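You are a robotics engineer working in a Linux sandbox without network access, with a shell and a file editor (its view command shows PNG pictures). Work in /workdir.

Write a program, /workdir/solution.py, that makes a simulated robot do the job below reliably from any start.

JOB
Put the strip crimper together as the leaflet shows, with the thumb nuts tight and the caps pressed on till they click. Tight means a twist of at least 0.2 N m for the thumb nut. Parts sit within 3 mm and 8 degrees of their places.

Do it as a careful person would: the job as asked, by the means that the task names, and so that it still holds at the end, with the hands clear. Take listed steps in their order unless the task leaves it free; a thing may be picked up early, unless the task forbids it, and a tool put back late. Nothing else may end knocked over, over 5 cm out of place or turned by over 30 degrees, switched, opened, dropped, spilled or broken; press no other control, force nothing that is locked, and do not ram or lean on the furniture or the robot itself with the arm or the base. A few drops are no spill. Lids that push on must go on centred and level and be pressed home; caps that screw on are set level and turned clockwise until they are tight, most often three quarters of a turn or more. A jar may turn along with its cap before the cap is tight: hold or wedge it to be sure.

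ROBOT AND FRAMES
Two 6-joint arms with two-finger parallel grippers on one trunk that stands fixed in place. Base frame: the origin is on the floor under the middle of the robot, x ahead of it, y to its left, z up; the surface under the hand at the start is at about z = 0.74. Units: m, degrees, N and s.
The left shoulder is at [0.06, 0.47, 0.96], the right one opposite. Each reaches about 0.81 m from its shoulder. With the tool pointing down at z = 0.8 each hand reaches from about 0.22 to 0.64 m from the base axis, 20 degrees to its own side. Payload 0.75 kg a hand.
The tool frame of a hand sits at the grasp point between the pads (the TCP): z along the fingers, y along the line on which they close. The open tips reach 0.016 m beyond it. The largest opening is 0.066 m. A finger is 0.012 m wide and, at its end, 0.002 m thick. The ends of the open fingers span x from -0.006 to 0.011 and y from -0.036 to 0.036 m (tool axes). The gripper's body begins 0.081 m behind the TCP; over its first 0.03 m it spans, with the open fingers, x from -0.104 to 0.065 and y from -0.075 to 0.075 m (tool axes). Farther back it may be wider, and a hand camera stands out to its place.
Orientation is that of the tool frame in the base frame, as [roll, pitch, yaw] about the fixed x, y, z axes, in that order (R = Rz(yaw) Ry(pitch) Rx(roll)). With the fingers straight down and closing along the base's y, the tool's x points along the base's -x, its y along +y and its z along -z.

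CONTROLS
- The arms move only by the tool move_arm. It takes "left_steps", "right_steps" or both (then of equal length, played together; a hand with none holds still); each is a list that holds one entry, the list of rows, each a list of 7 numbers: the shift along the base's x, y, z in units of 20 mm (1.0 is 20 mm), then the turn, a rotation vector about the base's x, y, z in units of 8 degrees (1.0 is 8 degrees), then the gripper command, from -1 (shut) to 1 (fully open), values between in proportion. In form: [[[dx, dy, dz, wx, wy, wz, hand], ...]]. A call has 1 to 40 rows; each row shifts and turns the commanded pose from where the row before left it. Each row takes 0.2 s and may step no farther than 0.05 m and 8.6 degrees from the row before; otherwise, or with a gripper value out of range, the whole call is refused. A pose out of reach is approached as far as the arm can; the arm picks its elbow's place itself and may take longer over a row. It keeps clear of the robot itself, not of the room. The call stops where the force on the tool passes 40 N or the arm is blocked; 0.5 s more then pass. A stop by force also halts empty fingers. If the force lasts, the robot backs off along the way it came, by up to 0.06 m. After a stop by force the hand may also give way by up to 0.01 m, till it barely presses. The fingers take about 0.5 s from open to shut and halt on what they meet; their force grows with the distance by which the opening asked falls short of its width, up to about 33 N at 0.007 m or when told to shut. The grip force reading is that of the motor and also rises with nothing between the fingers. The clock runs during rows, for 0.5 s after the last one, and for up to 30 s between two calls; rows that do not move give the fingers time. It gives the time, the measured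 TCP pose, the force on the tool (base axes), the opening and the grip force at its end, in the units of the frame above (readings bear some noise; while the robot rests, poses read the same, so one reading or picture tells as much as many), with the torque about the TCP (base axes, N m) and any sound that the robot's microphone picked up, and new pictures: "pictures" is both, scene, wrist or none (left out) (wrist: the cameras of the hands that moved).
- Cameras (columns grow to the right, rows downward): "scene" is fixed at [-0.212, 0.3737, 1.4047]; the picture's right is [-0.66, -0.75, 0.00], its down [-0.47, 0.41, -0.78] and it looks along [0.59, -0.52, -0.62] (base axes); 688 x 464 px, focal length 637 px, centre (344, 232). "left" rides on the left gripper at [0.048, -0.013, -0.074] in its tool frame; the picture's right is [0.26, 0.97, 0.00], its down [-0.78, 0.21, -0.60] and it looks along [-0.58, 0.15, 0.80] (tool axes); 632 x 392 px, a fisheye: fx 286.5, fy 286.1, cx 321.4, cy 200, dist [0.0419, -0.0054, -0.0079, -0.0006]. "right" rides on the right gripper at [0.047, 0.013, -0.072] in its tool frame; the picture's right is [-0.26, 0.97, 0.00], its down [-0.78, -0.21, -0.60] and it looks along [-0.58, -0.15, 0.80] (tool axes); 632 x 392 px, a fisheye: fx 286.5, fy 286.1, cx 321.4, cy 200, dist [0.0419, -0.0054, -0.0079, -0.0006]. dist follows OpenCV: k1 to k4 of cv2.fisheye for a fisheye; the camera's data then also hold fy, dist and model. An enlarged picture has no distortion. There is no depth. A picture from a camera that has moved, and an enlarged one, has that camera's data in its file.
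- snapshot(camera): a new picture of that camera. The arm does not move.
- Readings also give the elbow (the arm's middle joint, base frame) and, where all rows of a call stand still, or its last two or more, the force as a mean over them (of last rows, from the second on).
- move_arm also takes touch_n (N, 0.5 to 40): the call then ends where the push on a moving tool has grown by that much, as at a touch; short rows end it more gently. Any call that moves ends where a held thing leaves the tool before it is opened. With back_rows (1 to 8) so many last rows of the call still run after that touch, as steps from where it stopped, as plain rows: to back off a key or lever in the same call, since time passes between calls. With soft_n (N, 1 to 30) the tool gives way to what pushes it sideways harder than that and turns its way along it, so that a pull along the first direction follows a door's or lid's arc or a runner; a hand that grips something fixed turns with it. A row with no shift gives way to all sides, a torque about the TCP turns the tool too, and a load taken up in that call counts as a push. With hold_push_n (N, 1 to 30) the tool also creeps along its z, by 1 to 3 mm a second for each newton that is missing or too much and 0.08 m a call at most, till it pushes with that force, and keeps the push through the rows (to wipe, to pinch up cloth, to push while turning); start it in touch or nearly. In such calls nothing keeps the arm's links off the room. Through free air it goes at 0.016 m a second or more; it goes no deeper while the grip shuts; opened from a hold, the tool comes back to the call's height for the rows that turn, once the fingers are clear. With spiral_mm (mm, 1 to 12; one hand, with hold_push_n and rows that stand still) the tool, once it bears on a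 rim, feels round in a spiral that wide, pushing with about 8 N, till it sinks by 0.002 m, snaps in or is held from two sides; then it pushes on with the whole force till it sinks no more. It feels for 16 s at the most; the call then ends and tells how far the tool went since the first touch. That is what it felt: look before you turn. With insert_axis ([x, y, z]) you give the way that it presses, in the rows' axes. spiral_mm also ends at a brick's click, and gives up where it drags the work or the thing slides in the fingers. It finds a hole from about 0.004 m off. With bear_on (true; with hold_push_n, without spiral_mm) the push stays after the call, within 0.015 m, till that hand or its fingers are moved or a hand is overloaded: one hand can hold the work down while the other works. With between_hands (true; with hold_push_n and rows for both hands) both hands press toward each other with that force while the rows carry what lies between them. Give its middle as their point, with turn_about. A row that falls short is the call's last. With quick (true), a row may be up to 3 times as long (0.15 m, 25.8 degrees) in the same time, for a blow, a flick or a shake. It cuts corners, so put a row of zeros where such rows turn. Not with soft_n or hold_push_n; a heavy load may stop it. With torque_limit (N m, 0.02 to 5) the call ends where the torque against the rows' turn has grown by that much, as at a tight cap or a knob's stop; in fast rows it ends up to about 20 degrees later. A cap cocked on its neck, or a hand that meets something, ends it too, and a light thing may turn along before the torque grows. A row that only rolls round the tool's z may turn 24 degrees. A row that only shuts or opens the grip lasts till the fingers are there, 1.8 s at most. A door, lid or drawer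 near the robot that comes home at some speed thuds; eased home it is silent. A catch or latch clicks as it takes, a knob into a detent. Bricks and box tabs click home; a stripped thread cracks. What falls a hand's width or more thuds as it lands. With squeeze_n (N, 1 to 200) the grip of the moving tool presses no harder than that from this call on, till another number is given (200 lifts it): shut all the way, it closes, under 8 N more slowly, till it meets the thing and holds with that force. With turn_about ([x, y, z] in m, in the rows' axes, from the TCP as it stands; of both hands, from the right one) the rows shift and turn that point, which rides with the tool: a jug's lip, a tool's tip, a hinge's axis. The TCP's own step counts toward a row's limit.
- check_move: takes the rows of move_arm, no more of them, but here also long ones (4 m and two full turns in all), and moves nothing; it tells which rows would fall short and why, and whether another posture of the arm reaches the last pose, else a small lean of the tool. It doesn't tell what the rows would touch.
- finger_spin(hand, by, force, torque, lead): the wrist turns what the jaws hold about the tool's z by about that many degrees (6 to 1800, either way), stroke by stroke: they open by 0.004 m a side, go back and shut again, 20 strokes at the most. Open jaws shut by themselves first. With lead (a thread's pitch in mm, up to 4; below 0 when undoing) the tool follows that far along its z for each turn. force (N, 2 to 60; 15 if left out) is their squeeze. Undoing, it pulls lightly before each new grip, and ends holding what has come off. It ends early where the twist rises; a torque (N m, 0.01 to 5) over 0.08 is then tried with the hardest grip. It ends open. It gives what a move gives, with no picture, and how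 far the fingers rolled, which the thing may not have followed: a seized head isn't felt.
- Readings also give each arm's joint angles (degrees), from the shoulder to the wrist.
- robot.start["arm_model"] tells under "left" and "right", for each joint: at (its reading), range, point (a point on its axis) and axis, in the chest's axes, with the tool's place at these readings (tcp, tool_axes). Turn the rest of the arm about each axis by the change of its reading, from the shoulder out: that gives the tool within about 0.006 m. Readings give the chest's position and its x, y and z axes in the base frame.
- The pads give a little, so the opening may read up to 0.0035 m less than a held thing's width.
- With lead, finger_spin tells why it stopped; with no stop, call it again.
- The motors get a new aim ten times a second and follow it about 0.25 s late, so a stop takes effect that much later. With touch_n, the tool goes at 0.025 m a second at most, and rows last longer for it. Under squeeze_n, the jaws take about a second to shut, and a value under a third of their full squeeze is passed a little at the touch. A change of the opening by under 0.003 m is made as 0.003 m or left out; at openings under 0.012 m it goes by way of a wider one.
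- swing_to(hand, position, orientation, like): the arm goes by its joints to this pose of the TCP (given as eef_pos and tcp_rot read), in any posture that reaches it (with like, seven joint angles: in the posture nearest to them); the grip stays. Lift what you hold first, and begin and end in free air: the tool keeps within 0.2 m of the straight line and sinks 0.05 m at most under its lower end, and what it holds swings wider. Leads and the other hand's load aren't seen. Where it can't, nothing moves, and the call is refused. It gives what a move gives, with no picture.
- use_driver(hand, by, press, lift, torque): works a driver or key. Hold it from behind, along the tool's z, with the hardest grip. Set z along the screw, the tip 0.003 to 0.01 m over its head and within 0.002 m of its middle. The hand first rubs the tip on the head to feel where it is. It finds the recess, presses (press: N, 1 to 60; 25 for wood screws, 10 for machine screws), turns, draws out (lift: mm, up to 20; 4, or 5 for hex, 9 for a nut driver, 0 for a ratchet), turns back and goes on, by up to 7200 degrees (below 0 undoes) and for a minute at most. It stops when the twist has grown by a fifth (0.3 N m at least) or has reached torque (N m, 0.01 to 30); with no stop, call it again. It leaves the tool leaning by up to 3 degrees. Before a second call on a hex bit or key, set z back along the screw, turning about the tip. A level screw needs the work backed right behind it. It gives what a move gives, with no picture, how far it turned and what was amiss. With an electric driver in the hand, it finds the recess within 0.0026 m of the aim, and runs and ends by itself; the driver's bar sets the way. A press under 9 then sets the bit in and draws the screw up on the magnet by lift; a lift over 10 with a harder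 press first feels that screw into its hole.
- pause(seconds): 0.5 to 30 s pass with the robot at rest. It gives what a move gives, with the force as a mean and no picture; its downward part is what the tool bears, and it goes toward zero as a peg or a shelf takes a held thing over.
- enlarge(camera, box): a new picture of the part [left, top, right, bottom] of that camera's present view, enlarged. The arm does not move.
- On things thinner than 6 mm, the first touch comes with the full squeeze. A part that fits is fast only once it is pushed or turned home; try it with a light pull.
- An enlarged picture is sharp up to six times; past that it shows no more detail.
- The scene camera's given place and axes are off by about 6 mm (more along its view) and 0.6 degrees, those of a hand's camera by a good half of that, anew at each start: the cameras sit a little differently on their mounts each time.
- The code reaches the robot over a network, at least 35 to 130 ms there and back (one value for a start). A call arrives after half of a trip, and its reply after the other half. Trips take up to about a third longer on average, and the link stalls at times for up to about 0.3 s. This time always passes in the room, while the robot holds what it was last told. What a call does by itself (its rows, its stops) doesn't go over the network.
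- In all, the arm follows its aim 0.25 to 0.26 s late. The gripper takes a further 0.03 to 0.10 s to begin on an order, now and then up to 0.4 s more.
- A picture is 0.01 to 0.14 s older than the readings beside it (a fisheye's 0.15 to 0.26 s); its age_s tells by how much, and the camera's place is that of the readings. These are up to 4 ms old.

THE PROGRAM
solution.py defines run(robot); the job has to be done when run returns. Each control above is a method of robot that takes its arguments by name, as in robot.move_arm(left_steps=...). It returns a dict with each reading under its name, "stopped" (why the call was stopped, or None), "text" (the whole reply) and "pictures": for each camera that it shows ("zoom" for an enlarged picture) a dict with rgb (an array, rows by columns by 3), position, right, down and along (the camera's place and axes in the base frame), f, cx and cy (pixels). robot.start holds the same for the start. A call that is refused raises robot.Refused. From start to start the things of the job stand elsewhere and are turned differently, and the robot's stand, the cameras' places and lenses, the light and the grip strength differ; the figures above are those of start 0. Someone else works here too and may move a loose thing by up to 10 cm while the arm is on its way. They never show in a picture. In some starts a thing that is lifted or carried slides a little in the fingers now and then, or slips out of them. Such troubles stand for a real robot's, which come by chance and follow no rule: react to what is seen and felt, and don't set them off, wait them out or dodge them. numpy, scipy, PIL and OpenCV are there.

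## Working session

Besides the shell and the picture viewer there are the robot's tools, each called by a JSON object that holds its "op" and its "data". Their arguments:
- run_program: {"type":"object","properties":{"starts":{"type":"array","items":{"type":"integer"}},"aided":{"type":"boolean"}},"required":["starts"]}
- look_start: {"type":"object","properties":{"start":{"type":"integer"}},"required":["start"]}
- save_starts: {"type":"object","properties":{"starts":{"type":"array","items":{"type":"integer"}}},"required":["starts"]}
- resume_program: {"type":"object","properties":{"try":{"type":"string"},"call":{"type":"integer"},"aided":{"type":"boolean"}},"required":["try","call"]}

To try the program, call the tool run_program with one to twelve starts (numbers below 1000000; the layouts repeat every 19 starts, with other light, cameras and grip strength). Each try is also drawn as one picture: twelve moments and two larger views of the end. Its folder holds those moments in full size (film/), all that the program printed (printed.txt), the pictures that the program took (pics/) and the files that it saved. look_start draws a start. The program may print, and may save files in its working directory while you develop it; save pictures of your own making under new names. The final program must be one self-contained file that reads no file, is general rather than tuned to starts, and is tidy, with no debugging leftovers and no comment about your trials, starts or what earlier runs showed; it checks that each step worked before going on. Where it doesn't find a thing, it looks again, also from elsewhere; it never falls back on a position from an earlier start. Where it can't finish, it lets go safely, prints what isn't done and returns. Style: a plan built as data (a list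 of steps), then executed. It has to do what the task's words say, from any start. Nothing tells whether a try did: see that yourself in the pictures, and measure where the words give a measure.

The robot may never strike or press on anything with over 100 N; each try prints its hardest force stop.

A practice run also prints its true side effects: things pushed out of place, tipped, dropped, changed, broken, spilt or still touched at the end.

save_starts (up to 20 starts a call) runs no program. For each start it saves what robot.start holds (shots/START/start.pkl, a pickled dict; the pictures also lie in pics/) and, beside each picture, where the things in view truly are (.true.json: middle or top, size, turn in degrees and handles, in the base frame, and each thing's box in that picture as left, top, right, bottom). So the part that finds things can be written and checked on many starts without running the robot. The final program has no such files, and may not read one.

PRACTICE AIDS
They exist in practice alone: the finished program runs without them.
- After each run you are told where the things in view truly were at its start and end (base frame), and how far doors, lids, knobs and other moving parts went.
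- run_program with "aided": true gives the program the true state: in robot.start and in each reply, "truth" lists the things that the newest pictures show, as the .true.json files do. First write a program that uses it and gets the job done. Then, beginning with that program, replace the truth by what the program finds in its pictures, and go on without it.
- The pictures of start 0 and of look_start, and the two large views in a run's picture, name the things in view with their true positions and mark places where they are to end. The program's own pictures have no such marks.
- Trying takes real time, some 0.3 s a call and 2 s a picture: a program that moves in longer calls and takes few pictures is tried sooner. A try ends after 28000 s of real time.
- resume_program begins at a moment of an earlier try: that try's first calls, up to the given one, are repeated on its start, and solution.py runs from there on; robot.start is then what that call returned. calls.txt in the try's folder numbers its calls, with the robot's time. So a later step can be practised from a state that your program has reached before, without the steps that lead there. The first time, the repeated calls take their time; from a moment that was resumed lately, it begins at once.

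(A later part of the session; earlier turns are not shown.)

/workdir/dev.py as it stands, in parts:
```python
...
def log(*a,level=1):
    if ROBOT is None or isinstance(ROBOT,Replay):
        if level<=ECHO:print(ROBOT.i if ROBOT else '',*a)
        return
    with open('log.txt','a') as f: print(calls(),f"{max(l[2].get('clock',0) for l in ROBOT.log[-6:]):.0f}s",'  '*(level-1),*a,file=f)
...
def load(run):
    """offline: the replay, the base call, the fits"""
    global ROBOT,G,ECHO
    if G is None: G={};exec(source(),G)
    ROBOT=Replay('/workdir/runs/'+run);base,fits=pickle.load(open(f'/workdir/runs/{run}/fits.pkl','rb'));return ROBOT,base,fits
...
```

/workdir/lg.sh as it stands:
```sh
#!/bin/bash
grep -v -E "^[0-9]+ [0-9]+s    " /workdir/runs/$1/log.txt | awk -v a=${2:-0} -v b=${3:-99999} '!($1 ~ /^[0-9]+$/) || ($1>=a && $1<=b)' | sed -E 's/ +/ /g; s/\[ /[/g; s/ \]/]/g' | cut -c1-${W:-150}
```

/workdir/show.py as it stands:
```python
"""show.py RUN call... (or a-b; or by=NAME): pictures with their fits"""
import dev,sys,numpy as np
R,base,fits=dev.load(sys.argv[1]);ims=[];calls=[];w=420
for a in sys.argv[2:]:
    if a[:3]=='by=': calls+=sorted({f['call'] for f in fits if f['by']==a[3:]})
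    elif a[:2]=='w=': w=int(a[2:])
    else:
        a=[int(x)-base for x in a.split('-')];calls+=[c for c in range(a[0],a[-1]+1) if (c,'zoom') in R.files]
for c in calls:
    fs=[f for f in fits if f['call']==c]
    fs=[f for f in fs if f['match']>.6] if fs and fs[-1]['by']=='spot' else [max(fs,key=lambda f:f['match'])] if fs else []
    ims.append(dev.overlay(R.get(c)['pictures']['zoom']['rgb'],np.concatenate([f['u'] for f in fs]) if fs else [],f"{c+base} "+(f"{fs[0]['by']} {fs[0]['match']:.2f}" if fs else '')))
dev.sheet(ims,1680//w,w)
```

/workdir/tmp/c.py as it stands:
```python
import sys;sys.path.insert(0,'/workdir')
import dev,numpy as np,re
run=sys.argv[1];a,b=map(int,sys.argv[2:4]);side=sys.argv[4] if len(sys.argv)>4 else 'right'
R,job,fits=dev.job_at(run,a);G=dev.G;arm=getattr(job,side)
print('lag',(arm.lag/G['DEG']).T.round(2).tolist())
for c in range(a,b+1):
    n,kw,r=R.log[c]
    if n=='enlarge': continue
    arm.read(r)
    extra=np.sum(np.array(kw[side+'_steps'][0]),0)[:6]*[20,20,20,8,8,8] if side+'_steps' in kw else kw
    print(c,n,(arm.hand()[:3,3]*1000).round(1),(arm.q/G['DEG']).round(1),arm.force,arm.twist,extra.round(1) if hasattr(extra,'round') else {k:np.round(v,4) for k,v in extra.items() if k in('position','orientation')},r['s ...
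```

{"op": "run_program", "data": {"starts": [209,210,211,307,213,215,217,218,219,221,225,226]}}

```text
start 209: the program ran to its end; ended at 1295 s after 895 calls; force stops 0; side effects: none; picture: runs/023_start209/film.png
truly, at the start (base frame, m): crimper base middle [0.406, -0.259, 0.784], turned 20.0 degrees; steel bush middle [0.455, -0.065, 0.761], turned -90.0 degrees; bronze collar middle [0.305, -0.065, 0.748], turned -90.0 degrees; spacer sleeve middle [0.348, 0.04, 0.761], turned -151.0 degrees; guide roller middle [0.344, 0.198, 0.755], turned 31.0 degrees; bronze collar middle [0.305, -0.445, 0.748], turned -90.0 degrees; spacer sleeve middle [0.305, -0.497, 0.761], turned -90.0 degrees; guide roller middle [0.271, -0.604, 0.759], turned -167.0 degrees; plain fluted roller middle [0.38, -0.055, 0.756], turned -90.0 degrees; driving roller middle [0.372, -0.455, 0.767], turned -90.0 degrees; bridge plate middle [0.46, -0.525, 0.756], turned -90.0 degrees; turning knob middle [0.365, -0.593, 0.754], turned -17.0 degrees; guide cap middle [0.261, 0.039, 0.75], turned -29.0 degrees; guide cap middle [0.313, -0.681, 0.746], turned 174.0 degrees; thumb nut middle [0.291, 0.193, 0.747], turned 144.0 degrees; thumb nut middle [0.401, 0.002, 0.751], turned -63.0 degrees
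truly, at the end (base frame, m): crimper base middle [0.405, -0.259, 0.784], turned 20.0 degrees; steel bush middle [0.377, -0.246, 0.773], turned -91.0 degrees; bronze collar middle [0.418, -0.231, 0.76], turned -120.0 degrees; spacer sleeve middle [0.47, -0.212, 0.773], turned -161.0 degrees; guide roller middle [0.44, -0.287, 0.771], turned -68.0 degrees; spacer sleeve middle [0.324, -0.266, 0.773], turned -20.0 degrees; guide roller middle [0.396, -0.303, 0.771], turned -136.0 degrees; plain fluted roller middle [0.377, -0.246, 0.777], turned -90.0 degrees; driving roller middle [0.418, -0.231, 0.788], turned -60.0 degrees; bridge plate middle [0.398, -0.239, 0.793], turned 20.0 degrees; turning knob middle [0.418, -0.231, 0.81], turned 61.0 degrees; guide cap middle [0.44, -0.287, 0.793], turned -40.0 degrees; guide cap middle [0.396, -0.303, 0.793], turned -136.0 degrees; thumb nut middle [0.471, -0.212, 0.804], turned 91.0 degrees; thumb nut middle [0.377, -0.246, 0.804], turned -88.0 degrees; thumb nut middle [0.324, -0.266, 0.804], turned -149.0 degrees
The strip crimper is assembled.

start 210: the program ran to its end; ended at 1472 s after 1063 calls; force stops 0; side effects: none; picture: runs/023_start210/film.png
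truly, at the start (base frame, m): crimper base middle [0.381, -0.162, 0.784], turned -135.0 degrees; steel bush middle [0.502, 0.034, 0.761], turned -89.0 degrees; bronze collar middle [0.352, 0.032, 0.748], turned -89.0 degrees; spacer sleeve middle [0.316, 0.199, 0.761], turned -167.0 degrees; guide roller middle [0.311, 0.129, 0.759], turned 145.0 degrees; bronze collar middle [0.355, -0.345, 0.748], turned -90.0 degrees; spacer sleeve middle [0.355, -0.397, 0.761], turned -90.0 degrees; guide roller middle [0.32, -0.526, 0.759], turned -74.0 degrees; plain fluted roller middle [0.427, 0.043, 0.756], turned -89.0 degrees; driving roller middle [0.422, -0.355, 0.767], turned -90.0 degrees; bridge plate middle [0.51, -0.425, 0.756], turned -90.0 degrees; turning knob middle [0.414, -0.445, 0.754], turned -48.0 degrees; guide cap middle [0.388, 0.107, 0.75], turned 68.0 degrees; guide cap middle [0.41, -0.507, 0.75], turned -131.0 degrees; thumb nut middle [0.385, 0.159, 0.751], turned 11.0 degrees; thumb nut middle [0.319, 0.28, 0.747], turned 73.0 degrees
truly, at the end (base frame, m): crimper base middle [0.381, -0.162, 0.784], turned -136.0 degrees; steel bush middle [0.411, -0.163, 0.773], turned -120.0 degrees; bronze collar middle [0.381, -0.193, 0.76], turned -82.0 degrees; spacer sleeve middle [0.34, -0.232, 0.773], turned 116.0 degrees; guide roller middle [0.337, -0.151, 0.771], turned 139.0 degrees; bronze collar middle [0.411, -0.163, 0.76], turned -66.0 degrees; spacer sleeve middle [0.451, -0.124, 0.773], turned -66.0 degrees; guide roller middle [0.371, -0.119, 0.771], turned 20.0 degrees; plain fluted roller middle [0.411, -0.163, 0.777], turned -136.0 degrees; driving roller middle [0.38, -0.193, 0.788], turned -66.0 degrees; bridge plate middle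 [0.396, -0.178, 0.793], turned -136.0 degrees; turning knob middle [0.38, -0.193, 0.81], turned -6.0 degrees; guide cap middle [0.337, -0.152, 0.793], turned 79.0 degrees; guide cap middle [0.371, -0.119, 0.793], turned -47.0 degrees; thumb nut middle [0.412, -0.163, 0.804], turned -61.0 degrees; thumb nut middle [0.34, -0.233, 0.804], turned -14.0 degrees
The strip crimper is assembled.

start 211: the program ran to its end; ended at 1706 s after 1265 calls; force stops 0; side effects: none; picture: runs/023_start211/film.png
truly, at the start (base frame, m): crimper base middle [0.486, -0.12, 0.784], turned -22.0 degrees; steel bush middle [0.566, 0.067, 0.761], turned -84.0 degrees; bronze collar middle [0.417, 0.052, 0.748], turned -84.0 degrees; spacer sleeve middle [0.307, 0.207, 0.757], turned -126.0 degrees; guide roller middle [0.483, 0.249, 0.759], turned 102.0 degrees; bronze collar middle [0.405, -0.295, 0.748], turned -90.0 degrees; spacer sleeve middle [0.405, -0.347, 0.761], turned -90.0 degrees; guide roller middle [0.371, -0.516, 0.755], turned -84.0 degrees; plain fluted roller middle [0.49, 0.069, 0.756], turned -84.0 degrees; driving roller middle [0.472, -0.305, 0.767], turned -90.0 degrees; bridge plate middle [0.56, -0.375, 0.756], turned -90.0 degrees; turning knob middle [0.472, -0.385, 0.754], turned -90.0 degrees; guide cap middle [0.463, 0.356, 0.746], turned 178.0 degrees; guide cap middle [0.469, -0.434, 0.75], turned 161.0 degrees; thumb nut middle [0.393, 0.244, 0.751], turned -160.0 degrees; thumb nut middle [0.422, 0.143, 0.751], turned 72.0 degrees
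truly, at the end (base frame, m): crimper base middle [0.436, -0.154, 0.784], turned -23.0 degrees; bronze collar middle [0.464, -0.142, 0.76], turned 180.0 degrees; spacer sleeve middle [0.516, -0.164, 0.773], turned 170.0 degrees; guide roller middle [0.443, -0.198, 0.771], turned 28.0 degrees; bronze collar middle [0.424, -0.125, 0.76], turned -134.0 degrees; spacer sleeve middle [0.372, -0.103, 0.773], turned -24.0 degrees; guide roller middle [0.4, -0.179, 0.771], turned -17.0 degrees; plain fluted roller middle [0.425, -0.126, 0.777], turned -153.0 degrees; driving roller middle [0.464, -0.142, 0.788], turned -103.0 degrees; bridge plate middle [0.444, -0.133, 0.793], turned -23.0 degrees; turning knob middle [0.464, -0.142, 0.81], turned -103.0 degrees; guide cap middle [0.443, -0.198, 0.793], turned 56.0 degrees; guide cap middle [0.399, -0.179, 0.793], turned 88.0 degrees; thumb nut middle [0.516, -0.164, 0.804], turned 120.0 degrees; thumb nut middle [0.424, -0.125, 0.804], turned 14.0 degrees; thumb nut middle [0.373, -0.103, 0.804], turned 68.0 degrees
The strip crimper is assembled.

start 307: the program ran to its end; ended at 310 s after 208 calls; force stops 0; side effects: cr bush is still touched; picture: runs/023_start307/film.png
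truly, at the start (base frame, m): crimper base middle [0.435, -0.255, 0.784], turned -56.0 degrees; bronze collar middle [0.405, -0.065, 0.748], turned -90.0 degrees; spacer sleeve middle [0.31, 0.035, 0.757], turned 145.0 degrees; guide roller middle [0.308, 0.079, 0.755], turned -166.0 degrees; bronze collar middle [0.405, -0.445, 0.748], turned -90.0 degrees; spacer sleeve middle [0.405, -0.497, 0.761], turned -90.0 degrees; guide roller middle [0.366, -0.596, 0.759], turned -15.0 degrees; plain fluted roller middle [0.48, -0.055, 0.756], turned -90.0 degrees; driving roller middle [0.472, -0.455, 0.767], turned -90.0 degrees; bridge plate middle [0.56, -0.525, 0.756], turned -90.0 degrees; turning knob middle [0.472, -0.535, 0.754], turned -90.0 degrees; guide cap middle [0.321, 0.18, 0.746], turned 46.0 degrees; guide cap middle [0.381, -0.541, 0.75], turned -36.0 degrees; thumb nut middle [0.419, 0.106, 0.751], turned 176.0 degrees; thumb nut middle [0.419, 0.045, 0.751], turned -7.0 degrees; thumb nut middle [0.561, 0.165, 0.747], turned 69.0 degrees
truly, at the end (base frame, m): crimper base middle [0.435, -0.255, 0.784], turned -56.0 degrees; steel bush middle [0.322, -0.285, 0.819], turned -87.0 degrees; bronze collar middle [0.405, -0.065, 0.748], turned -90.0 degrees; spacer sleeve middle [0.497, -0.307, 0.773], turned 68.0 degrees; guide roller middle [0.308, 0.079, 0.755], turned -166.0 degrees; bronze collar middle [0.405, -0.445, 0.748], turned -90.0 degrees; spacer sleeve middle [0.41, -0.178, 0.773], turned -6.0 degrees; guide roller middle [0.366, -0.596, 0.759], turned -15.0 degrees; plain fluted roller middle [0.48, -0.055, 0.756], turned -90.0 degrees; driving roller middle [0.472, -0.455, 0.767], turned -90.0 degrees; bridge plate middle [0.56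, -0.525, 0.756], turned -90.0 degrees; turning knob middle [0.472, -0.535, 0.754], turned -90.0 degrees; guide cap middle [0.321, 0.18, 0.746], turned 46.0 degrees; guide cap middle [0.381, -0.541, 0.75], turned -36.0 degrees; thumb nut middle [0.419, 0.106, 0.751], turned 176.0 degrees; thumb nut middle [0.419, 0.045, 0.751], turned -7.0 degrees
Stopped: the right hand cannot reach [ 0.34 -0.28  0.76]. Not done: steel bush, bronze collar, bronze collar, plain roller, driving roller, guide roller, guide roller, green cap, green cap, bridge plate, thumb nut, thumb nut, thumb nut, knob, red cap.
While setting a part down: the right arm fell short.
While setting a part down: the right hand cannot reach [ 0.34 -0.3   0.8 ].
While setting a part down: the right hand cannot reach [ 0.33 -0.28  0.76].
While setting a part down: the right arm fell short.
The hand could not be taken clear: the right arm fell short.

start 213: the program ran to its end; ended at 1503 s after 1085 calls; force stops 0; side effects: none; picture: runs/023_start213/film.png
truly, at the start (base frame, m): crimper base middle [0.343, -0.149, 0.784], turned -97.0 degrees; steel bush middle [0.455, 0.035, 0.761], turned -90.0 degrees; bronze collar middle [0.305, 0.035, 0.748], turned -90.0 degrees; spacer sleeve middle [0.315, 0.158, 0.761], turned 118.0 degrees; guide roller middle [0.318, 0.297, 0.755], turned 144.0 degrees; bronze collar middle [0.305, -0.345, 0.748], turned -90.0 degrees; spacer sleeve middle [0.305, -0.397, 0.761], turned -90.0 degrees; guide roller middle [0.316, -0.503, 0.759], turned 93.0 degrees; plain fluted roller middle [0.38, 0.045, 0.756], turned -90.0 degrees; driving roller middle [0.372, -0.355, 0.767], turned -90.0 degrees; bridge plate middle [0.46, -0.425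, 0.756], turned -90.0 degrees; turning knob middle [0.438, -0.586, 0.75], turned 46.0 degrees; guide cap middle [0.397, 0.162, 0.75], turned 150.0 degrees; guide cap middle [0.329, -0.639, 0.746], turned -26.0 degrees; thumb nut middle [0.373, 0.307, 0.747], turned 147.0 degrees; thumb nut middle [0.37, 0.215, 0.751], turned -32.0 degrees
truly, at the end (base frame, m): crimper base middle [0.341, -0.15, 0.784], turned -96.0 degrees; bronze collar middle [0.36, -0.174, 0.76], turned -76.0 degrees; spacer sleeve middle [0.354, -0.23, 0.773], turned 81.0 degrees; guide roller middle [0.301, -0.169, 0.771], turned 178.0 degrees; bronze collar middle [0.365, -0.13, 0.76], turned -61.0 degrees; spacer sleeve middle [0.372, -0.074, 0.773], turned -47.0 degrees; guide roller middle [0.306, -0.123, 0.771], turned -154.0 degrees; plain fluted roller middle [0.366, -0.131, 0.777], turned -86.0 degrees; driving roller middle [0.36, -0.174, 0.788], turned -36.0 degrees; bridge plate middle [0.363, -0.152, 0.793], turned -96.0 degrees; turning knob middle [0.36, -0.174, 0.81], turned -157.0 degrees; guide cap middle [0.301, -0.169, 0.793], turned 174.0 degrees; guide cap middle [0.306, -0.122, 0.793], turned 118.0 degrees; thumb nut middle [0.354, -0.23, 0.804], turned 9.0 degrees; thumb nut middle [0.365, -0.13, 0.804], turned -63.0 degrees; thumb nut middle [0.371, -0.075, 0.804], turned 166.0 degrees
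The strip crimper is assembled.

start 215: the program ran to its end; ended at 1316 s after 889 calls; force stops 0; side effects: none; picture: runs/023_start215/film.png
truly, at the start (base frame, m): crimper base middle [0.375, -0.107, 0.784], turned -77.0 degrees; steel bush middle [0.505, 0.085, 0.761], turned -90.0 degrees; bronze collar middle [0.355, 0.085, 0.748], turned -90.0 degrees; spacer sleeve middle [0.36, 0.215, 0.761], turned -60.0 degrees; guide roller middle [0.32, 0.176, 0.759], turned 12.0 degrees; bronze collar middle [0.355, -0.295, 0.748], turned -90.0 degrees; spacer sleeve middle [0.355, -0.347, 0.761], turned -90.0 degrees; guide roller middle [0.342, -0.436, 0.759], turned -105.0 degrees; plain fluted roller middle [0.43, 0.095, 0.756], turned -90.0 degrees; driving roller middle [0.422, -0.305, 0.767], turned -90.0 degrees; bridge plate middle [0.51, -0.375, 0.756], turned -90.0 degrees; turning knob middle [0.442, -0.477, 0.754], turned 9.0 degrees; guide cap middle [0.394, 0.241, 0.75], turned -11.0 degrees; guide cap middle [0.417, -0.419, 0.75], turned -177.0 degrees; thumb nut middle [0.448, 0.245, 0.751], turned 139.0 degrees; thumb nut middle [0.37, 0.347, 0.747], turned -78.0 degrees
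truly, at the end (base frame, m): crimper base middle [0.372, -0.107, 0.784], turned -75.0 degrees; bronze collar middle [0.387, -0.081, 0.76], turned -66.0 degrees; spacer sleeve middle [0.413, -0.177, 0.773], turned -176.0 degrees; guide roller middle [0.341, -0.14, 0.771], turned 86.0 degrees; spacer sleeve middle [0.373, -0.027, 0.773], turned -36.0 degrees; guide roller middle [0.329, -0.094, 0.771], turned 19.0 degrees; plain fluted roller middle [0.387, -0.08, 0.777], turned -85.0 degrees; driving roller middle [0.399, -0.123, 0.788], turned -35.0 degrees; bridge plate middle [0.393, -0.102, 0.793], turned -75.0 degrees; turning knob middle [0.442, -0.477, 0.754], turned 9.0 degrees; guide cap middle [0.341, -0.14, 0.793], turned 43.0 degrees; guide cap middle [0.329, -0.095, 0.793], turned -66.0 degrees; thumb nut middle [0.387, -0.081, 0.804], turned 111.0 degrees; thumb nut middle [0.37, 0.347, 0.747], turned -78.0 degrees; thumb nut middle [0.373, -0.026, 0.804], turned -92.0 degrees; axle cap middle [0.459, -0.539, 0.747], turned -3.0 degrees
Stopped: the left arm fell short. Not done: thumb nut, knob, red cap.

start 217: the program ran to its end; ended at 1552 s after 1137 calls; force stops 0; side effects: none; picture: runs/023_start217/film.png
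truly, at the start (base frame, m): crimper base middle [0.378, -0.287, 0.784], turned 165.0 degrees; steel bush middle [0.494, -0.064, 0.761], turned -88.0 degrees; bronze collar middle [0.344, -0.07, 0.748], turned -88.0 degrees; spacer sleeve middle [0.301, -0.007, 0.761], turned -141.0 degrees; guide roller middle [0.384, 0.18, 0.755], turned 90.0 degrees; bronze collar middle [0.355, -0.445, 0.748], turned -90.0 degrees; spacer sleeve middle [0.355, -0.497, 0.761], turned -90.0 degrees; guide roller middle [0.419, -0.52, 0.759], turned 142.0 degrees; plain fluted roller middle [0.419, -0.057, 0.756], turned -88.0 degrees; driving roller middle [0.422, -0.455, 0.767], turned -90.0 degrees; bridge plate middle [0.51, -0.525, 0.756], turned -90.0 degrees; turning knob middle [0.411, -0.734, 0.75], turned 176.0 degrees; guide cap middle [0.328, 0.124, 0.75], turned 16.0 degrees; guide cap middle [0.421, -0.575, 0.75], turned -9.0 degrees; thumb nut middle [0.381, 0.069, 0.751], turned 162.0 degrees; thumb nut middle [0.385, 0.116, 0.751], turned -13.0 degrees
truly, at the end (base frame, m): crimper base middle [0.378, -0.288, 0.784], turned 165.0 degrees; bronze collar middle [0.351, -0.304, 0.76], turned -152.0 degrees; spacer sleeve middle [0.296, -0.29, 0.773], turned 164.0 degrees; guide roller middle [0.41, -0.257, 0.771], turned 46.0 degrees; bronze collar middle [0.393, -0.314, 0.76], turned -105.0 degrees; spacer sleeve middle [0.447, -0.329, 0.773], turned -84.0 degrees; guide roller middle [0.364, -0.245, 0.771], turned -146.0 degrees; plain fluted roller middle [0.392, -0.315, 0.777], turned -145.0 degrees; driving roller middle [0.351, -0.304, 0.788], turned -115.0 degrees; bridge plate middle [0.372, -0.309, 0.793], turned 165.0 degrees; turning knob middle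 [0.351, -0.303, 0.81], turned -174.0 degrees; guide cap middle [0.365, -0.245, 0.793], turned 1.0 degrees; guide cap middle [0.41, -0.257, 0.793], turned 48.0 degrees; thumb nut middle [0.393, -0.315, 0.804], turned 67.0 degrees; thumb nut middle [0.296, -0.289, 0.804], turned -100.0 degrees; thumb nut middle [0.447, -0.329, 0.804], turned 35.0 degrees
The strip crimper is assembled.

start 218: the program ran to its end; ended at 1628 s after 1185 calls; force stops 0; side effects: none; picture: runs/023_start218/film.png
truly, at the start (base frame, m): crimper base middle [0.439, -0.228, 0.784], turned -163.0 degrees; steel bush middle [0.494, -0.006, 0.761], turned -86.0 degrees; bronze collar middle [0.344, -0.017, 0.748], turned -86.0 degrees; spacer sleeve middle [0.377, 0.067, 0.761], turned 178.0 degrees; guide roller middle [0.364, 0.139, 0.759], turned 48.0 degrees; bronze collar middle [0.342, -0.383, 0.748], turned -92.0 degrees; spacer sleeve middle [0.34, -0.435, 0.761], turned -92.0 degrees; guide roller middle [0.461, -0.632, 0.755], turned -111.0 degrees; plain fluted roller middle [0.418, -0.002, 0.756], turned -86.0 degrees; driving roller middle [0.408, -0.396, 0.767], turned -92.0 degrees; bridge plate middle [0.493, -0.469, 0.756], turned -92.0 degrees; turning knob middle [0.34, -0.621, 0.75], turned -22.0 degrees; guide cap middle [0.314, 0.177, 0.75], turned -143.0 degrees; guide cap middle [0.352, -0.545, 0.75], turned -92.0 degrees; thumb nut middle [0.309, 0.107, 0.751], turned -137.0 degrees; thumb nut middle [0.429, 0.053, 0.751], turned 27.0 degrees
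truly, at the end (base frame, m): crimper base middle [0.439, -0.229, 0.784], turned -163.0 degrees; bronze collar middle [0.424, -0.256, 0.76], turned -130.0 degrees; spacer sleeve middle [0.371, -0.272, 0.773], turned 124.0 degrees; guide roller middle [0.406, -0.199, 0.771], turned 51.0 degrees; bronze collar middle [0.467, -0.244, 0.76], turned -95.0 degrees; guide roller middle [0.45, -0.186, 0.771], turned -35.0 degrees; plain fluted roller middle [0.467, -0.243, 0.777], turned -124.0 degrees; driving roller middle [0.425, -0.256, 0.788], turned -94.0 degrees; bridge plate middle [0.445, -0.25, 0.793], turned -163.0 degrees; turning knob middle [0.425, -0.256, 0.81], turned 87.0 degrees; guide cap middle [0.406, -0.199, 0.793], turned -146.0 degrees; guide cap middle [0.451, -0.186, 0.793], turned -26.0 degrees; thumb nut middle [0.466, -0.244, 0.804], turned 141.0 degrees; thumb nut middle [0.52, -0.228, 0.804], turned -42.0 degrees; thumb nut middle [0.371, -0.272, 0.804], turned 159.0 degrees; axle cap middle [0.424, -0.256, 0.828], turned -143.0 degrees
The strip crimper is assembled.

start 219: the program ran to its end; ended at 1453 s after 1051 calls; force stops 0; side effects: none; picture: runs/023_start219/film.png
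truly, at the start (base frame, m): crimper base middle [0.445, -0.19, 0.784], turned 17.0 degrees; steel bush middle [0.513, -0.025, 0.761], turned -88.0 degrees; bronze collar middle [0.363, -0.031, 0.748], turned -88.0 degrees; spacer sleeve middle [0.438, 0.071, 0.761], turned -91.0 degrees; guide roller middle [0.291, 0.214, 0.755], turned -83.0 degrees; bronze collar middle [0.365, -0.382, 0.748], turned -90.0 degrees; spacer sleeve middle [0.365, -0.434, 0.761], turned -90.0 degrees; guide roller middle [0.312, -0.669, 0.755], turned -178.0 degrees; plain fluted roller middle [0.438, -0.018, 0.756], turned -88.0 degrees; driving roller middle [0.432, -0.393, 0.767], turned -90.0 degrees; bridge plate middle [0.52, -0.463, 0.756], turned -90.0 degrees; turning knob middle [0.432, -0.473, 0.754], turned -90.0 degrees; guide cap middle [0.319, 0.048, 0.75], turned -45.0 degrees; guide cap middle [0.337, -0.602, 0.746], turned -114.0 degrees; thumb nut middle [0.455, 0.269, 0.747], turned -22.0 degrees; thumb nut middle [0.371, 0.242, 0.747], turned 12.0 degrees
truly, at the end (base frame, m): crimper base middle [0.445, -0.19, 0.784], turned 17.0 degrees; bronze collar middle [0.459, -0.163, 0.76], turned -123.0 degrees; spacer sleeve middle [0.513, -0.147, 0.773], turned -133.0 degrees; guide roller middle [0.478, -0.22, 0.771], turned 165.0 degrees; bronze collar middle [0.417, -0.176, 0.76], turned -83.0 degrees; spacer sleeve middle [0.363, -0.192, 0.773], turned -34.0 degrees; guide roller middle [0.433, -0.234, 0.771], turned -121.0 degrees; plain fluted roller middle [0.418, -0.175, 0.777], turned -93.0 degrees; driving roller middle [0.459, -0.163, 0.788], turned -63.0 degrees; bridge plate middle [0.439, -0.169, 0.793], turned 17.0 degrees; turning knob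 middle [0.459, -0.163, 0.81], turned -63.0 degrees; guide cap middle [0.478, -0.22, 0.793], turned -66.0 degrees; guide cap middle [0.433, -0.234, 0.793], turned -45.0 degrees; thumb nut middle [0.513, -0.147, 0.804], turned -99.0 degrees; thumb nut middle [0.364, -0.192, 0.804], turned -39.0 degrees; thumb nut middle [0.417, -0.176, 0.804], turned -126.0 degrees
The strip crimper is assembled.

start 221: the program ran to its end; ended at 1385 s after 1028 calls; force stops 0; side effects: none; picture: runs/023_start221/film.png
truly, at the start (base frame, m): crimper base middle [0.495, -0.268, 0.784], turned 9.0 degrees; steel bush middle [0.565, -0.071, 0.761], turned -90.0 degrees; bronze collar middle [0.415, -0.072, 0.748], turned -90.0 degrees; spacer sleeve middle [0.372, 0.095, 0.761], turned -27.0 degrees; guide roller middle [0.42, 0.211, 0.755], turned -156.0 degrees; bronze collar middle [0.406, -0.427, 0.748], turned -93.0 degrees; spacer sleeve middle [0.404, -0.479, 0.761], turned -93.0 degrees; guide roller middle [0.472, -0.507, 0.759], turned 38.0 degrees; plain fluted roller middle [0.49, -0.061, 0.756], turned -90.0 degrees; driving roller middle [0.473, -0.441, 0.767], turned -93.0 degrees; bridge plate middle [0.557, -0.515, 0.756], turned -93.0 degrees; turning knob middle [0.366, -0.685, 0.75], turned 144.0 degrees; guide cap middle [0.321, 0.061, 0.746], turned 172.0 degrees; guide cap middle [0.477, -0.689, 0.746], turned 5.0 degrees; thumb nut middle [0.407, 0.006, 0.751], turned 18.0 degrees; thumb nut middle [0.316, 0.106, 0.747], turned -27.0 degrees
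truly, at the end (base frame, m): crimper base middle [0.494, -0.268, 0.784], turned 9.0 degrees; bronze collar middle [0.513, -0.243, 0.76], turned -121.0 degrees; spacer sleeve middle [0.568, -0.234, 0.773], turned -68.0 degrees; guide roller middle [0.477, -0.309, 0.771], turned 132.0 degrees; spacer sleeve middle [0.414, -0.258, 0.773], turned -34.0 degrees; guide roller middle [0.523, -0.302, 0.771], turned 7.0 degrees; plain fluted roller middle [0.469, -0.249, 0.777], turned -102.0 degrees; driving roller middle [0.512, -0.243, 0.788], turned -72.0 degrees; bridge plate middle [0.491, -0.246, 0.793], turned 9.0 degrees; turning knob middle [0.512, -0.243, 0.81], turned 169.0 degrees; guide cap middle [0.523, -0.302, 0.793], turned 110.0 degrees; guide cap middle [0.477, -0.309, 0.793], turned 24.0 degrees; thumb nut middle [0.469, -0.249, 0.804], turned -27.0 degrees; thumb nut middle [0.414, -0.258, 0.804], turned -75.0 degrees; thumb nut middle [0.568, -0.235, 0.804], turned 50.0 degrees; axle cap middle [0.512, -0.243, 0.828], turned 24.0 degrees
The strip crimper is assembled.

start 225: the program ran to its end; ended at 1224 s after 895 calls; force stops 0; side effects: none; picture: runs/023_start225/film.png
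truly, at the start (base frame, m): crimper base middle [0.446, -0.309, 0.784], turned 103.0 degrees; steel bush middle [0.491, -0.123, 0.761], turned -90.0 degrees; bronze collar middle [0.341, -0.124, 0.748], turned -90.0 degrees; spacer sleeve middle [0.377, 0.03, 0.761], turned -41.0 degrees; guide roller middle [0.312, 0.0, 0.759], turned 102.0 degrees; bronze collar middle [0.355, -0.495, 0.748], turned -90.0 degrees; spacer sleeve middle [0.355, -0.547, 0.761], turned -90.0 degrees; guide roller middle [0.38, -0.622, 0.759], turned 86.0 degrees; plain fluted roller middle [0.415, -0.113, 0.756], turned -90.0 degrees; driving roller middle [0.422, -0.505, 0.767], turned -90.0 degrees; bridge plate middle [0.51, -0.575, 0.756], turned -90.0 degrees; turning knob middle [0.341, -0.741, 0.75], turned -173.0 degrees; guide cap middle [0.447, 0.151, 0.746], turned 126.0 degrees; guide cap middle [0.518, -0.736, 0.746], turned -168.0 degrees; thumb nut middle [0.39, -0.049, 0.751], turned -93.0 degrees; thumb nut middle [0.302, -0.043, 0.751], turned -13.0 degrees
truly, at the end (base frame, m): crimper base middle [0.443, -0.311, 0.784], turned 105.0 degrees; bronze collar middle [0.416, -0.296, 0.76], turned -34.0 degrees; spacer sleeve middle [0.402, -0.241, 0.773], turned 14.0 degrees; guide roller middle [0.485, -0.324, 0.771], turned 57.0 degrees; bronze collar middle [0.426, -0.337, 0.76], turned -145.0 degrees; spacer sleeve middle [0.441, -0.392, 0.773], turned -115.0 degrees; guide roller middle [0.473, -0.278, 0.771], turned 141.0 degrees; plain fluted roller middle [0.426, -0.337, 0.777], turned 175.0 degrees; driving roller middle [0.416, -0.295, 0.788], turned 5.0 degrees; bridge plate middle [0.422, -0.316, 0.793], turned 104.0 degrees; turning knob middle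 [0.416, -0.295, 0.81], turned -115.0 degrees; guide cap middle [0.473, -0.278, 0.793], turned 70.0 degrees; guide cap middle [0.485, -0.324, 0.793], turned -93.0 degrees; thumb nut middle [0.441, -0.392, 0.804], turned 144.0 degrees; thumb nut middle [0.427, -0.337, 0.804], turned -95.0 degrees; thumb nut middle [0.402, -0.241, 0.804], turned 176.0 degrees
The strip crimper is assembled.

start 226: the program ran to its end; ended at 1508 s after 1100 calls; force stops 0; side effects: none; picture: runs/023_start226/film.png
truly, at the start (base frame, m): crimper base middle [0.393, -0.213, 0.784], turned 128.0 degrees; steel bush middle [0.518, -0.016, 0.761], turned -89.0 degrees; bronze collar middle [0.368, -0.018, 0.748], turned -89.0 degrees; spacer sleeve middle [0.339, 0.266, 0.757], turned -2.0 degrees; guide roller middle [0.346, 0.215, 0.755], turned 52.0 degrees; bronze collar middle [0.355, -0.395, 0.748], turned -90.0 degrees; spacer sleeve middle [0.355, -0.447, 0.761], turned -90.0 degrees; guide roller middle [0.311, -0.634, 0.755], turned -28.0 degrees; plain fluted roller middle [0.442, -0.007, 0.756], turned -89.0 degrees; driving roller middle [0.422, -0.405, 0.767], turned -90.0 degrees; bridge plate middle [0.51, -0.475, 0.756], turned -90.0 degrees; turning knob middle [0.343, -0.564, 0.754], turned 78.0 degrees; guide cap middle [0.422, 0.072, 0.75], turned 2.0 degrees; guide cap middle [0.412, -0.615, 0.746], turned -35.0 degrees; thumb nut middle [0.271, 0.235, 0.747], turned -4.0 degrees; thumb nut middle [0.333, 0.151, 0.751], turned -20.0 degrees
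truly, at the end (base frame, m): crimper base middle [0.392, -0.214, 0.784], turned 128.0 degrees; steel bush middle [0.388, -0.245, 0.773], turned -172.0 degrees; bronze collar middle [0.361, -0.211, 0.76], turned 168.0 degrees; spacer sleeve middle [0.327, -0.166, 0.773], turned 35.0 degrees; guide roller middle [0.408, -0.172, 0.771], turned 9.0 degrees; spacer sleeve middle [0.422, -0.29, 0.773], turned -123.0 degrees; guide roller middle [0.436, -0.209, 0.771], turned 39.0 degrees; plain fluted roller middle [0.388, -0.245, 0.777], turned -162.0 degrees; driving roller middle [0.361, -0.21, 0.788], turned 7.0 degrees; bridge plate middle [0.375, -0.228, 0.793], turned 128.0 degrees; turning knob middle [0.361, -0.21, 0.81], turned 68.0 degrees; guide cap middle [0.408, -0.172, 0.793], turned -21.0 degrees; guide cap middle [0.436, -0.21, 0.793], turned 73.0 degrees; thumb nut middle [0.327, -0.166, 0.804], turned 21.0 degrees; thumb nut middle [0.388, -0.245, 0.804], turned -173.0 degrees; thumb nut middle [0.422, -0.289, 0.804], turned 60.0 degrees
The strip crimper is assembled.
```

```bash
cd /workdir; for r in runs/023_*; do echo "== $r"; grep -E "TROUBLE|gone|held\?|Traceback" $r/log.txt | cut -c1-120 | head -24; done
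```

```text
== runs/023_start209
345 458s  gone guide roller [0.326 0.009 0.758]
== runs/023_start210
238 318s  TROUBLE the bronze collar is not where it was
249 329s  gone bronze collar [0.362 0.034 0.747]
251 331s  gone bronze collar [0.362 0.034 0.747]
440 566s  gone guide roller [0.32  0.133 0.758]
== runs/023_start211
250 343s  TROUBLE the bronze collar is not where it was
255 348s  gone bronze collar [0.429 0.053 0.748]
257 350s  gone bronze collar [0.429 0.053 0.748]
836 1114s  TROUBLE the base is not where it was
1173 1602s  TROUBLE the thumb nut is not in its place
== runs/023_start213
436 546s  gone guide roller [0.3   0.023 0.76 ]
878 1200s  TROUBLE the left arm was stopped: stopped in row 5 (left hand): the held thing left the tool; the commanded p
== runs/023_start215
363 505s  gone guide roller [ 0.344 -0.438  0.759]
824 1216s  TROUBLE the thumb nut is not in its place
837 1238s  TROUBLE the left arm fell short
844 1249s  TROUBLE the left arm fell short
851 1259s  TROUBLE the left arm fell short
858 1269s  TROUBLE the left arm fell short
865 1280s  TROUBLE the left arm fell short
872 1290s  TROUBLE the left arm fell short
879 1301s  TROUBLE the left arm fell short
886 1311s  TROUBLE the left arm fell short
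== runs/023_start217
292 365s  gone guide roller [0.385 0.178 0.755]
315 398s  gone guide roller [0.325 0.007 0.759]
372 485s  TROUBLE the guide roller is not where it was
383 496s  gone guide roller [ 0.42  -0.523  0.757]
385 499s  gone guide roller [ 0.42  -0.523  0.757]
== runs/023_start218
143 210s  TROUBLE something is in the way of the fingers at the steel bush
371 491s  gone guide roller [0.366 0.137 0.758]
534 705s  TROUBLE the right arm was stopped: stopped in row 5 (right hand): the held thing left the tool; the commanded 
== runs/023_start219
924 1278s  TROUBLE something is in the way of the fingers at the thumb nut
== runs/023_start221
206 273s  gone bronze collar [ 0.413 -0.071  0.746]
330 416s  TROUBLE the guide roller is not where it was
335 421s  gone guide roller [0.416 0.211 0.754]
337 423s  gone guide roller [0.416 0.211 0.754]
== runs/023_start225
552 724s  TROUBLE the right arm was stopped: stopped in row 12 (right hand): the held thing left the tool; the commanded
815 1132s  TROUBLE the thumb nut is not in its place
== runs/023_start226
623 850s  TROUBLE the right arm was stopped: stopped in row 37 (right hand): the held thing left the tool; the commanded
== runs/023_start307
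136 194s  TROUBLE the right arm fell short
145 209s  TROUBLE the right arm fell short
154 223s  TROUBLE the right arm fell short
162 236s  TROUBLE the right hand cannot reach [ 0.35 -0.3   0.8 ]
168 246s  TROUBLE the right hand cannot reach [ 0.34 -0.3   0.8 ]
174 256s  TROUBLE the right hand cannot reach [ 0.34 -0.3   0.8 ]
180 266s  TROUBLE the right hand cannot reach [ 0.34 -0.3   0.8 ]
187 279s  TROUBLE the right hand cannot reach [ 0.34 -0.28  0.76]
```

```bash
cd /workdir && W=190 ./lg.sh 023_start307 140 210 | head -60; grep -h -o -E "[^.]*out of reach[^.]*\." runs/023_start307/calls.txt | head
```

```text
142 203s base 0.75 238 [0.01 0.02 0.17 -1.23 -0.14 0.15]
142 203s spot [0.345 -0.296 0.74] 0.6
144 207s held 1 155 moved [-0. 0.2 -0. 0. 0.1 -0.1] at [5.86 -0. 9.99] axis [-30.8 -0.1]
145 209s TROUBLE the right arm fell short
151 217s base 0.71 228 [-0.01 0.04 -0.06 -0.16 0.32 0.08]
151 217s spot [0.345 -0.296 0.74] 0.6
153 222s held 1 155 moved [0. 0. -0. 0.1 0.1 -0.1] at [5.82 0. 10.14] axis [-30.8 -0.2]
154 223s TROUBLE the right arm fell short
160 231s base 0.7 279 [-0.01 -0.02 0.01 -0. -0.53 -0.33]
160 231s spot [0.345 -0.296 0.74] 0.6
162 236s held 1 154 moved [0. 0. -0. 0.2 0.1 -0.1] at [5.72 -0. 10.37] axis [-30.8 -0.2]
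162 236s TROUBLE the right hand cannot reach [0.35 -0.3 0.8]
166 241s base 0.75 226 [-0.01 0.01 -0.04 0.31 0.14 0.23]
166 241s spot [0.345 -0.296 0.74] 0.6
168 246s held 1 154 moved [0. 0. -0. 0.1 0.1 -0.1] at [5.7 0.01 10.55] axis [-30.8 -0.2]
168 246s TROUBLE the right hand cannot reach [0.34 -0.3 0.8]
172 252s base 0.76 226 [-0.01 0. 0.03 0. -0.08 0.1]
172 252s spot [0.345 -0.296 0.74] 0.6
174 256s held 1 154 moved [-0. 0.1 -0. 0.1 0.1 -0.1] at [5.69 0.01 10.71] axis [-30.9 -0.2]
174 256s TROUBLE the right hand cannot reach [0.34 -0.3 0.8]
178 262s base 0.68 229 [-0.01 0.03 0.05 -0.22 -0.06 0.1]
178 262s spot [0.345 -0.296 0.74] 0.6
180 266s held 1 156 moved [0. -0.1 -0. 0.2 0.2 -0.1] at [5.52 0.01 10.97] axis [-30.8 -0.2]
180 266s TROUBLE the right hand cannot reach [0.34 -0.3 0.8]
184 272s base 0.74 221 [-0.01 0.01 0. -0.15 0.52 -0.07]
184 272s spot [0.335 -0.281 0.74] 0.6
186 276s held 1 156 moved [-0.1 0. -0. 0. -0. -0.1] at [5.59 -0. 11.07] axis [-30.9 -0.2]
187 279s TROUBLE the right hand cannot reach [0.34 -0.28 0.76]
195 289s base 0.71 228 [-0.01 -0.01 -0.01 0.39 -0.58 0.2]
195 289s spot [0.345 -0.296 0.74] 0.6
197 293s held 1 156 moved [0.1 0.1 -0. 0.1 0.2 -0.1] at [5.43 0.07 11.28] axis [-30.9 -0.3]
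201 299s base 0.77 226 [-0. -0. -0.03 -0.03 0.45 -0.2]
201 299s spot [0.335 -0.281 0.74] 0.6
203 303s held 1 156 moved [-0. 0. -0. -0.1 -0. -0.1] at [5.51 0.11 11.31] axis [-30.9 -0.3]
```

```bash
cd /workdir && W=190 ./lg.sh 023_start307 122 140; python3 tmp/c.py 023_start307 130 140; python3 - <<'EOF'
import dev
R,b,f=dev.load('023_start307');print(R.log[136][2]['text'][:900]);print(R.start['arm_model']['right']['range'])
R,b,f=dev.load('023_start215');print(R.log[837][2]['text'][:900])
EOF
W=190 ./lg.sh 023_start215 815 852;python3 tmp/c.py 023_start215 832 845 left
```

```text
122 173s check 0.87 [0.2 0. -0. -0.1 -0.4 -0.2]
122 173s === step 2 steel bush
122 173s far 0.477
125 178s spot [0.35 -0.136 0.74] 0.5
125 178s grasp steel bush right yaw 40 lean 33 cost 0.0
128 181s close 1 [-0.8 -1.6 1.9]
131 186s shut [1.1 0.9 0.8] opening 0.0105 33.0
135 192s held 1 155 moved [0.1 -0.3 -0. 0.2 0.1 0.] at [5.87 -0.04 9.84] axis [-30.6 -0.]
136 194s TROUBLE the right arm fell short
lag [[0.24, -0.9, -0.73, -0.1, 0.17, 0.19], [0.14, 0.82, 0.27, 0.09, 0.13, 0.09]]
130 move_arm [565.2 -62.4 755.7] [41.2 53.3 67.7 -5.5 28.3 -4.3] [-6.6 -6.4  3.9] -0.09 [ -0.5   5.7 -20.5   0.5  -0.3   0.6] 
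131 move_arm [565.2 -61.9 755.4] [41.2 53.2 68.  -5.3 27.7 -4.8] [2.7 2.9 0.1] 0.03 [ 0.7 -0.6  6.  -0.  -0.3 -0. ] 
132 move_arm [563.5 -62.  771.9] [41.2 51.3 68.2 -5.  29.8 -5.1] [ 9.5  9.8 -8. ] 0.05 [ 0.2 -0.2 26.7  0.3 -0.7  0.1] 
133 move_arm [562.2 -63.1 864.8] [41.3 42.5 66.1 -6.  40.6 -4.2] [ 1.5  0.4 -6.6] 0.02 [ 1.8 -3.4 95.6  0.  -0.7 -1.3] 
134 move_arm [ 351.2 -134.3  873.9] [ 51.1   7.4 123.6  -3.7  17.3  -6.3] [ 5.8  6.5 -3.7] -0.03 [-217.2  -78.   -12.1    0.7    1.5   12.7] 
136 move_arm [ 349.5 -138.3  775.9] [ 51.2  22.1 126.3  19.2   1.7 -29.6] [-1.4 -3.3  3.8] 0.08 [  -3.1    7.5 -113.9    0.7    2.2    1.3] 
137 swing_to [ 349.5 -136.6  777. ] [ 51.3  22.1 126.1  22.6   1.9 -33.2] [-4.7 -4.2  2.9] -0.03 {'position': array([ 0.3281, -0.1314,  0.7931]), 'orientation': array([-174.0957,   30.8581, -116.3161])} 
138 move_arm [ 348.9 -134.3  854.7] [ 51.6  10.1 123.9  -5.5  15.7  -4.9] [ 0.4 -0.1 -7.9] -0.03 [ 7.4 -0.4 87.3 -0.  -2.  -1. ] 
139 swing_to [ 348.9 -134.   855.2] [ 51.6  10.  123.8  -5.3  15.8  -5.4] [-3.6 -4.9 -0.5] 0.03 {'position': array([ 0.3318, -0.1326,  0.8718]), 'orientation': array([-172.2372,   30.7775, -115.9976])} 
140 move_arm [ 348.9 -132.3  865.8] [ 51.7   8.8 122.9  -5.   17.9  -6.1] [ 1.6  3.1 -4.8] 0.02 [ 2.6  2.1 18.7  0.7 -0.9  0. ] 
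clock: 194.1
left_eef_pos: [0.3004, 0.4253, 0.9695]
left_tcp_rot: [177.4, -0.2, 174.2]
left_ft_force: [0.0, -0.3, 0.1]
left_moment: [0.02, -0.02, 0.0]
left_opening: 0.0659
left_grasp_force: 0.2
left_joint angles: [12.6, -18.5, 0.0, 126.8, -2.7, 72.2, 7.6]
left_elbow: [0.022, 0.478, 1.2629]
right_eef_pos: [0.3244, -0.1374, 0.7869]
right_tcp_rot: [-174.6, 29.6, -116.8]
right_ft_force: [-1.4, -3.3, 3.8]
right_moment: [-0.12, 0.12, 0.08]
right_opening: 0.0105
right_grasp_force: 32.9
right_joint angles: [51.2, 22.1, 0.0, 126.4, 19.9, 1.7, -30.4]
right_elbow: [0.165, -0.3389, 1.2159]
right hand out of reach, approached as far as the arm can: row 6 (row 6: the arm can't take that pose from this posture; short by 0.014 m and 2.0 degrees)
right joints allow a turn about the tool's z of: [280.0, -150.0]
chest position: [-0.0002, 0.0, 0.9598]
chest axes: [[1.0, 0.0, 0.0], [0.0, 1.0, 0.0], [0.0, 0.0
[[-175.0, 175.0], [-104.0, 70.0], [0.0, 0.0], [2.0, 178.0], [-175.0, 175.0], [-105.0, 126.0], [-175.0, 175.0]]
clock: 1238.5
left_eef_pos: [0.3654, 0.3439, 0.8243]
left_tcp_rot: [-179.4, 28.9, 156.0]
left_ft_force: [1.1, 0.9, 0.9]
left_moment: [0.01, 0.07, -0.03]
left_opening: 0.0366
left_grasp_force: 0.0
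left_joint angles: [21.2, 3.6, 0.0, 145.1, 38.8, 3.2, -41.3]
left_elbow: [0.1329, 0.4419, 1.2561]
left hand out of reach, approached as far as the arm can: row 3 (row 3: the arm can't take that pose from this posture; short by 0.006 m and 1.0 degrees)
right_eef_pos: [0.3019, -0.4244, 0.9681]
right_tcp_rot: [-178.5, 1.6, 179.3]
right_ft_force: [5.3, 1.9, -0.3]
right_moment: [0.12, -0.17, -0.01]
right_opening: 0.0659
right_grasp_force: 0.2
right_joint angles: [12.1, -19.3, 0.0, 127.8, -1.9, 70.3, 13.4]
right_elbow: [0.018, -0.4789, 1.263]
left joints allow a turn about the tool's z of: [130.0, -250.0]
chest position: [0.0001, 0.0, 0.96]
chest axes: [[1.0, 0.0, 0.0], [0.0, 1.0, 0.0], [0.0, 0.0, 1.0
818 1211s twists [0.26, 0.27, 0.27, 0.29, 0.24, 0.35, 0.31, 0.37]
818 1211s stroke True [-1.4 -5.3 41.3] [-4.7 -8. -0.3] [0.34] 
823 1216s check 0.3 [0.1 0.1 1.5 -0.7 2.5 0.8]
824 1216s check 0.29 [-0.1 0.1 1.5 0.3 0.8 10.1]
824 1216s TROUBLE the thumb nut is not in its place
829 1225s base 0.84 207 [0.01 0.06 1.79 -1.94 -3.86 0.56]
829 1225s base 0.87 251 [-0.05 0.14 1.81 -1.94 -3.89 0.33]
831 1228s base 0.88 209 [0.09 0.04 -0.07 0.42 0.97 -0.07]
832 1228s check 1 [-0.1 -0.1 -2.4 0.4 -0.2 -1.4]
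832 1228s === step 14 thumb nut
832 1228s far 0.544
835 1234s spot [0.275 -0.137 0.74] 8.4
835 1234s grasp thumb nut left yaw -23 lean 30 cost 0.0
837 1238s TROUBLE the left arm fell short
840 1242s far 0.544
842 1244s spot [0.275 -0.137 0.74] 8.4
842 1244s grasp thumb nut left yaw -23 lean 30 cost 0.0
844 1249s TROUBLE the left arm fell short
847 1252s far 0.544
849 1255s spot [0.275 -0.137 0.74] 8.4
849 1255s grasp thumb nut left yaw -23 lean 30 cost 0.0
851 1259s TROUBLE the left arm fell short
lag [[-0.28, -0.14, -0.72, 0.06, 0.07, -0.5], [0.06, 0.89, 0.36, -0.03, 0.19, -0.02]]
833 move_arm [300.3 423.2 961.2] [ 11.  -20.3 126.9  -0.7  73.   12.4] [ 0.6 -0.3 -0.2] 0.0 {} 
834 move_arm [366.5 341.8 850.7] [ 22.7  15.2 110.2  -0.4  68.8   2.7] [-8.8  3.8  0.2] 0.05 [  72.6  -85.8 -108.2    2.8   14.5  -21.6] 
836 move_arm [375.1 345.2 860.2] [ 21.1  -6.6 143.2   4.4  14.6  -6.3] [ 7.7 -3.4 -2.8] -0.04 [ -5.    7.7   6.6 -17.2 -40.   -2. ] 
837 move_arm [377.2 344.4 811.6] [ 21.3   3.6 145.1  38.    3.1 -40.4] [1.1 0.9 0.9] -0.03 [  6.4  -2.7 -91.2  -1.1  -1.3   0.3] 
838 swing_to [377.5 344.9 810.8] [ 21.2   3.8 145.1  37.9   3.1 -40.5] [-6.   2.9  1.2] 0.13 {'position': array([0.3709, 0.3423, 0.8273]), 'orientation': array([-179.4963,   29.4599,  155.6648])} 
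839 move_arm [378.4 345.3 854.1] [ 21.1  -4.8 142.5   3.3  14.3  -6.2] [-0.2  0.5 -8. ] 0.04 [ 3.3  3.9 49.9  0.9 -0.9  0.6] 
840 swing_to [378.  346.3 854. ] [ 20.9  -4.9 142.4   3.9  14.8  -7.2] [-7.5  2.7 -0.3] -0.04 {'position': array([0.3719, 0.3479, 0.8702]), 'orientation': array([179.1158,  28.7726, 155.5172])} 
841 move_arm [366.6 340.5 850.1] [ 22.8  15.7 109.7  -0.3  69.3   2.1] [-8.   3.8 -0.3] 0.02 [-0.5 -8.3  0.2 16.7 39.2  2.7] 
843 move_arm [375.6 346.8 860.3] [ 20.8  -6.6 143.2   4.5  14.8  -6.3] [ 6.9 -3.6 -2.1] -0.07 [ -5.    8.7   7.  -17.4 -40.2  -1.5] 
844 move_arm [376.3 346.1 811.7] [ 20.9   3.4 145.3  40.    3.4 -42.8] [2.  1.9 2.1] -0.11 [  4.   -4.  -91.3  -0.9  -0.8  -0.1] 
845 swing_to [375.5 345.9 810.3] [ 21.    3.6 145.3  39.2   3.5 -41.5] [-2.9 -0.2 -1.4] 0.13 {'position': array([0.3684, 0.3435, 0.8282]), 'orientation': array([-179.4195,   29.572 ,  155.834 ])} 
```

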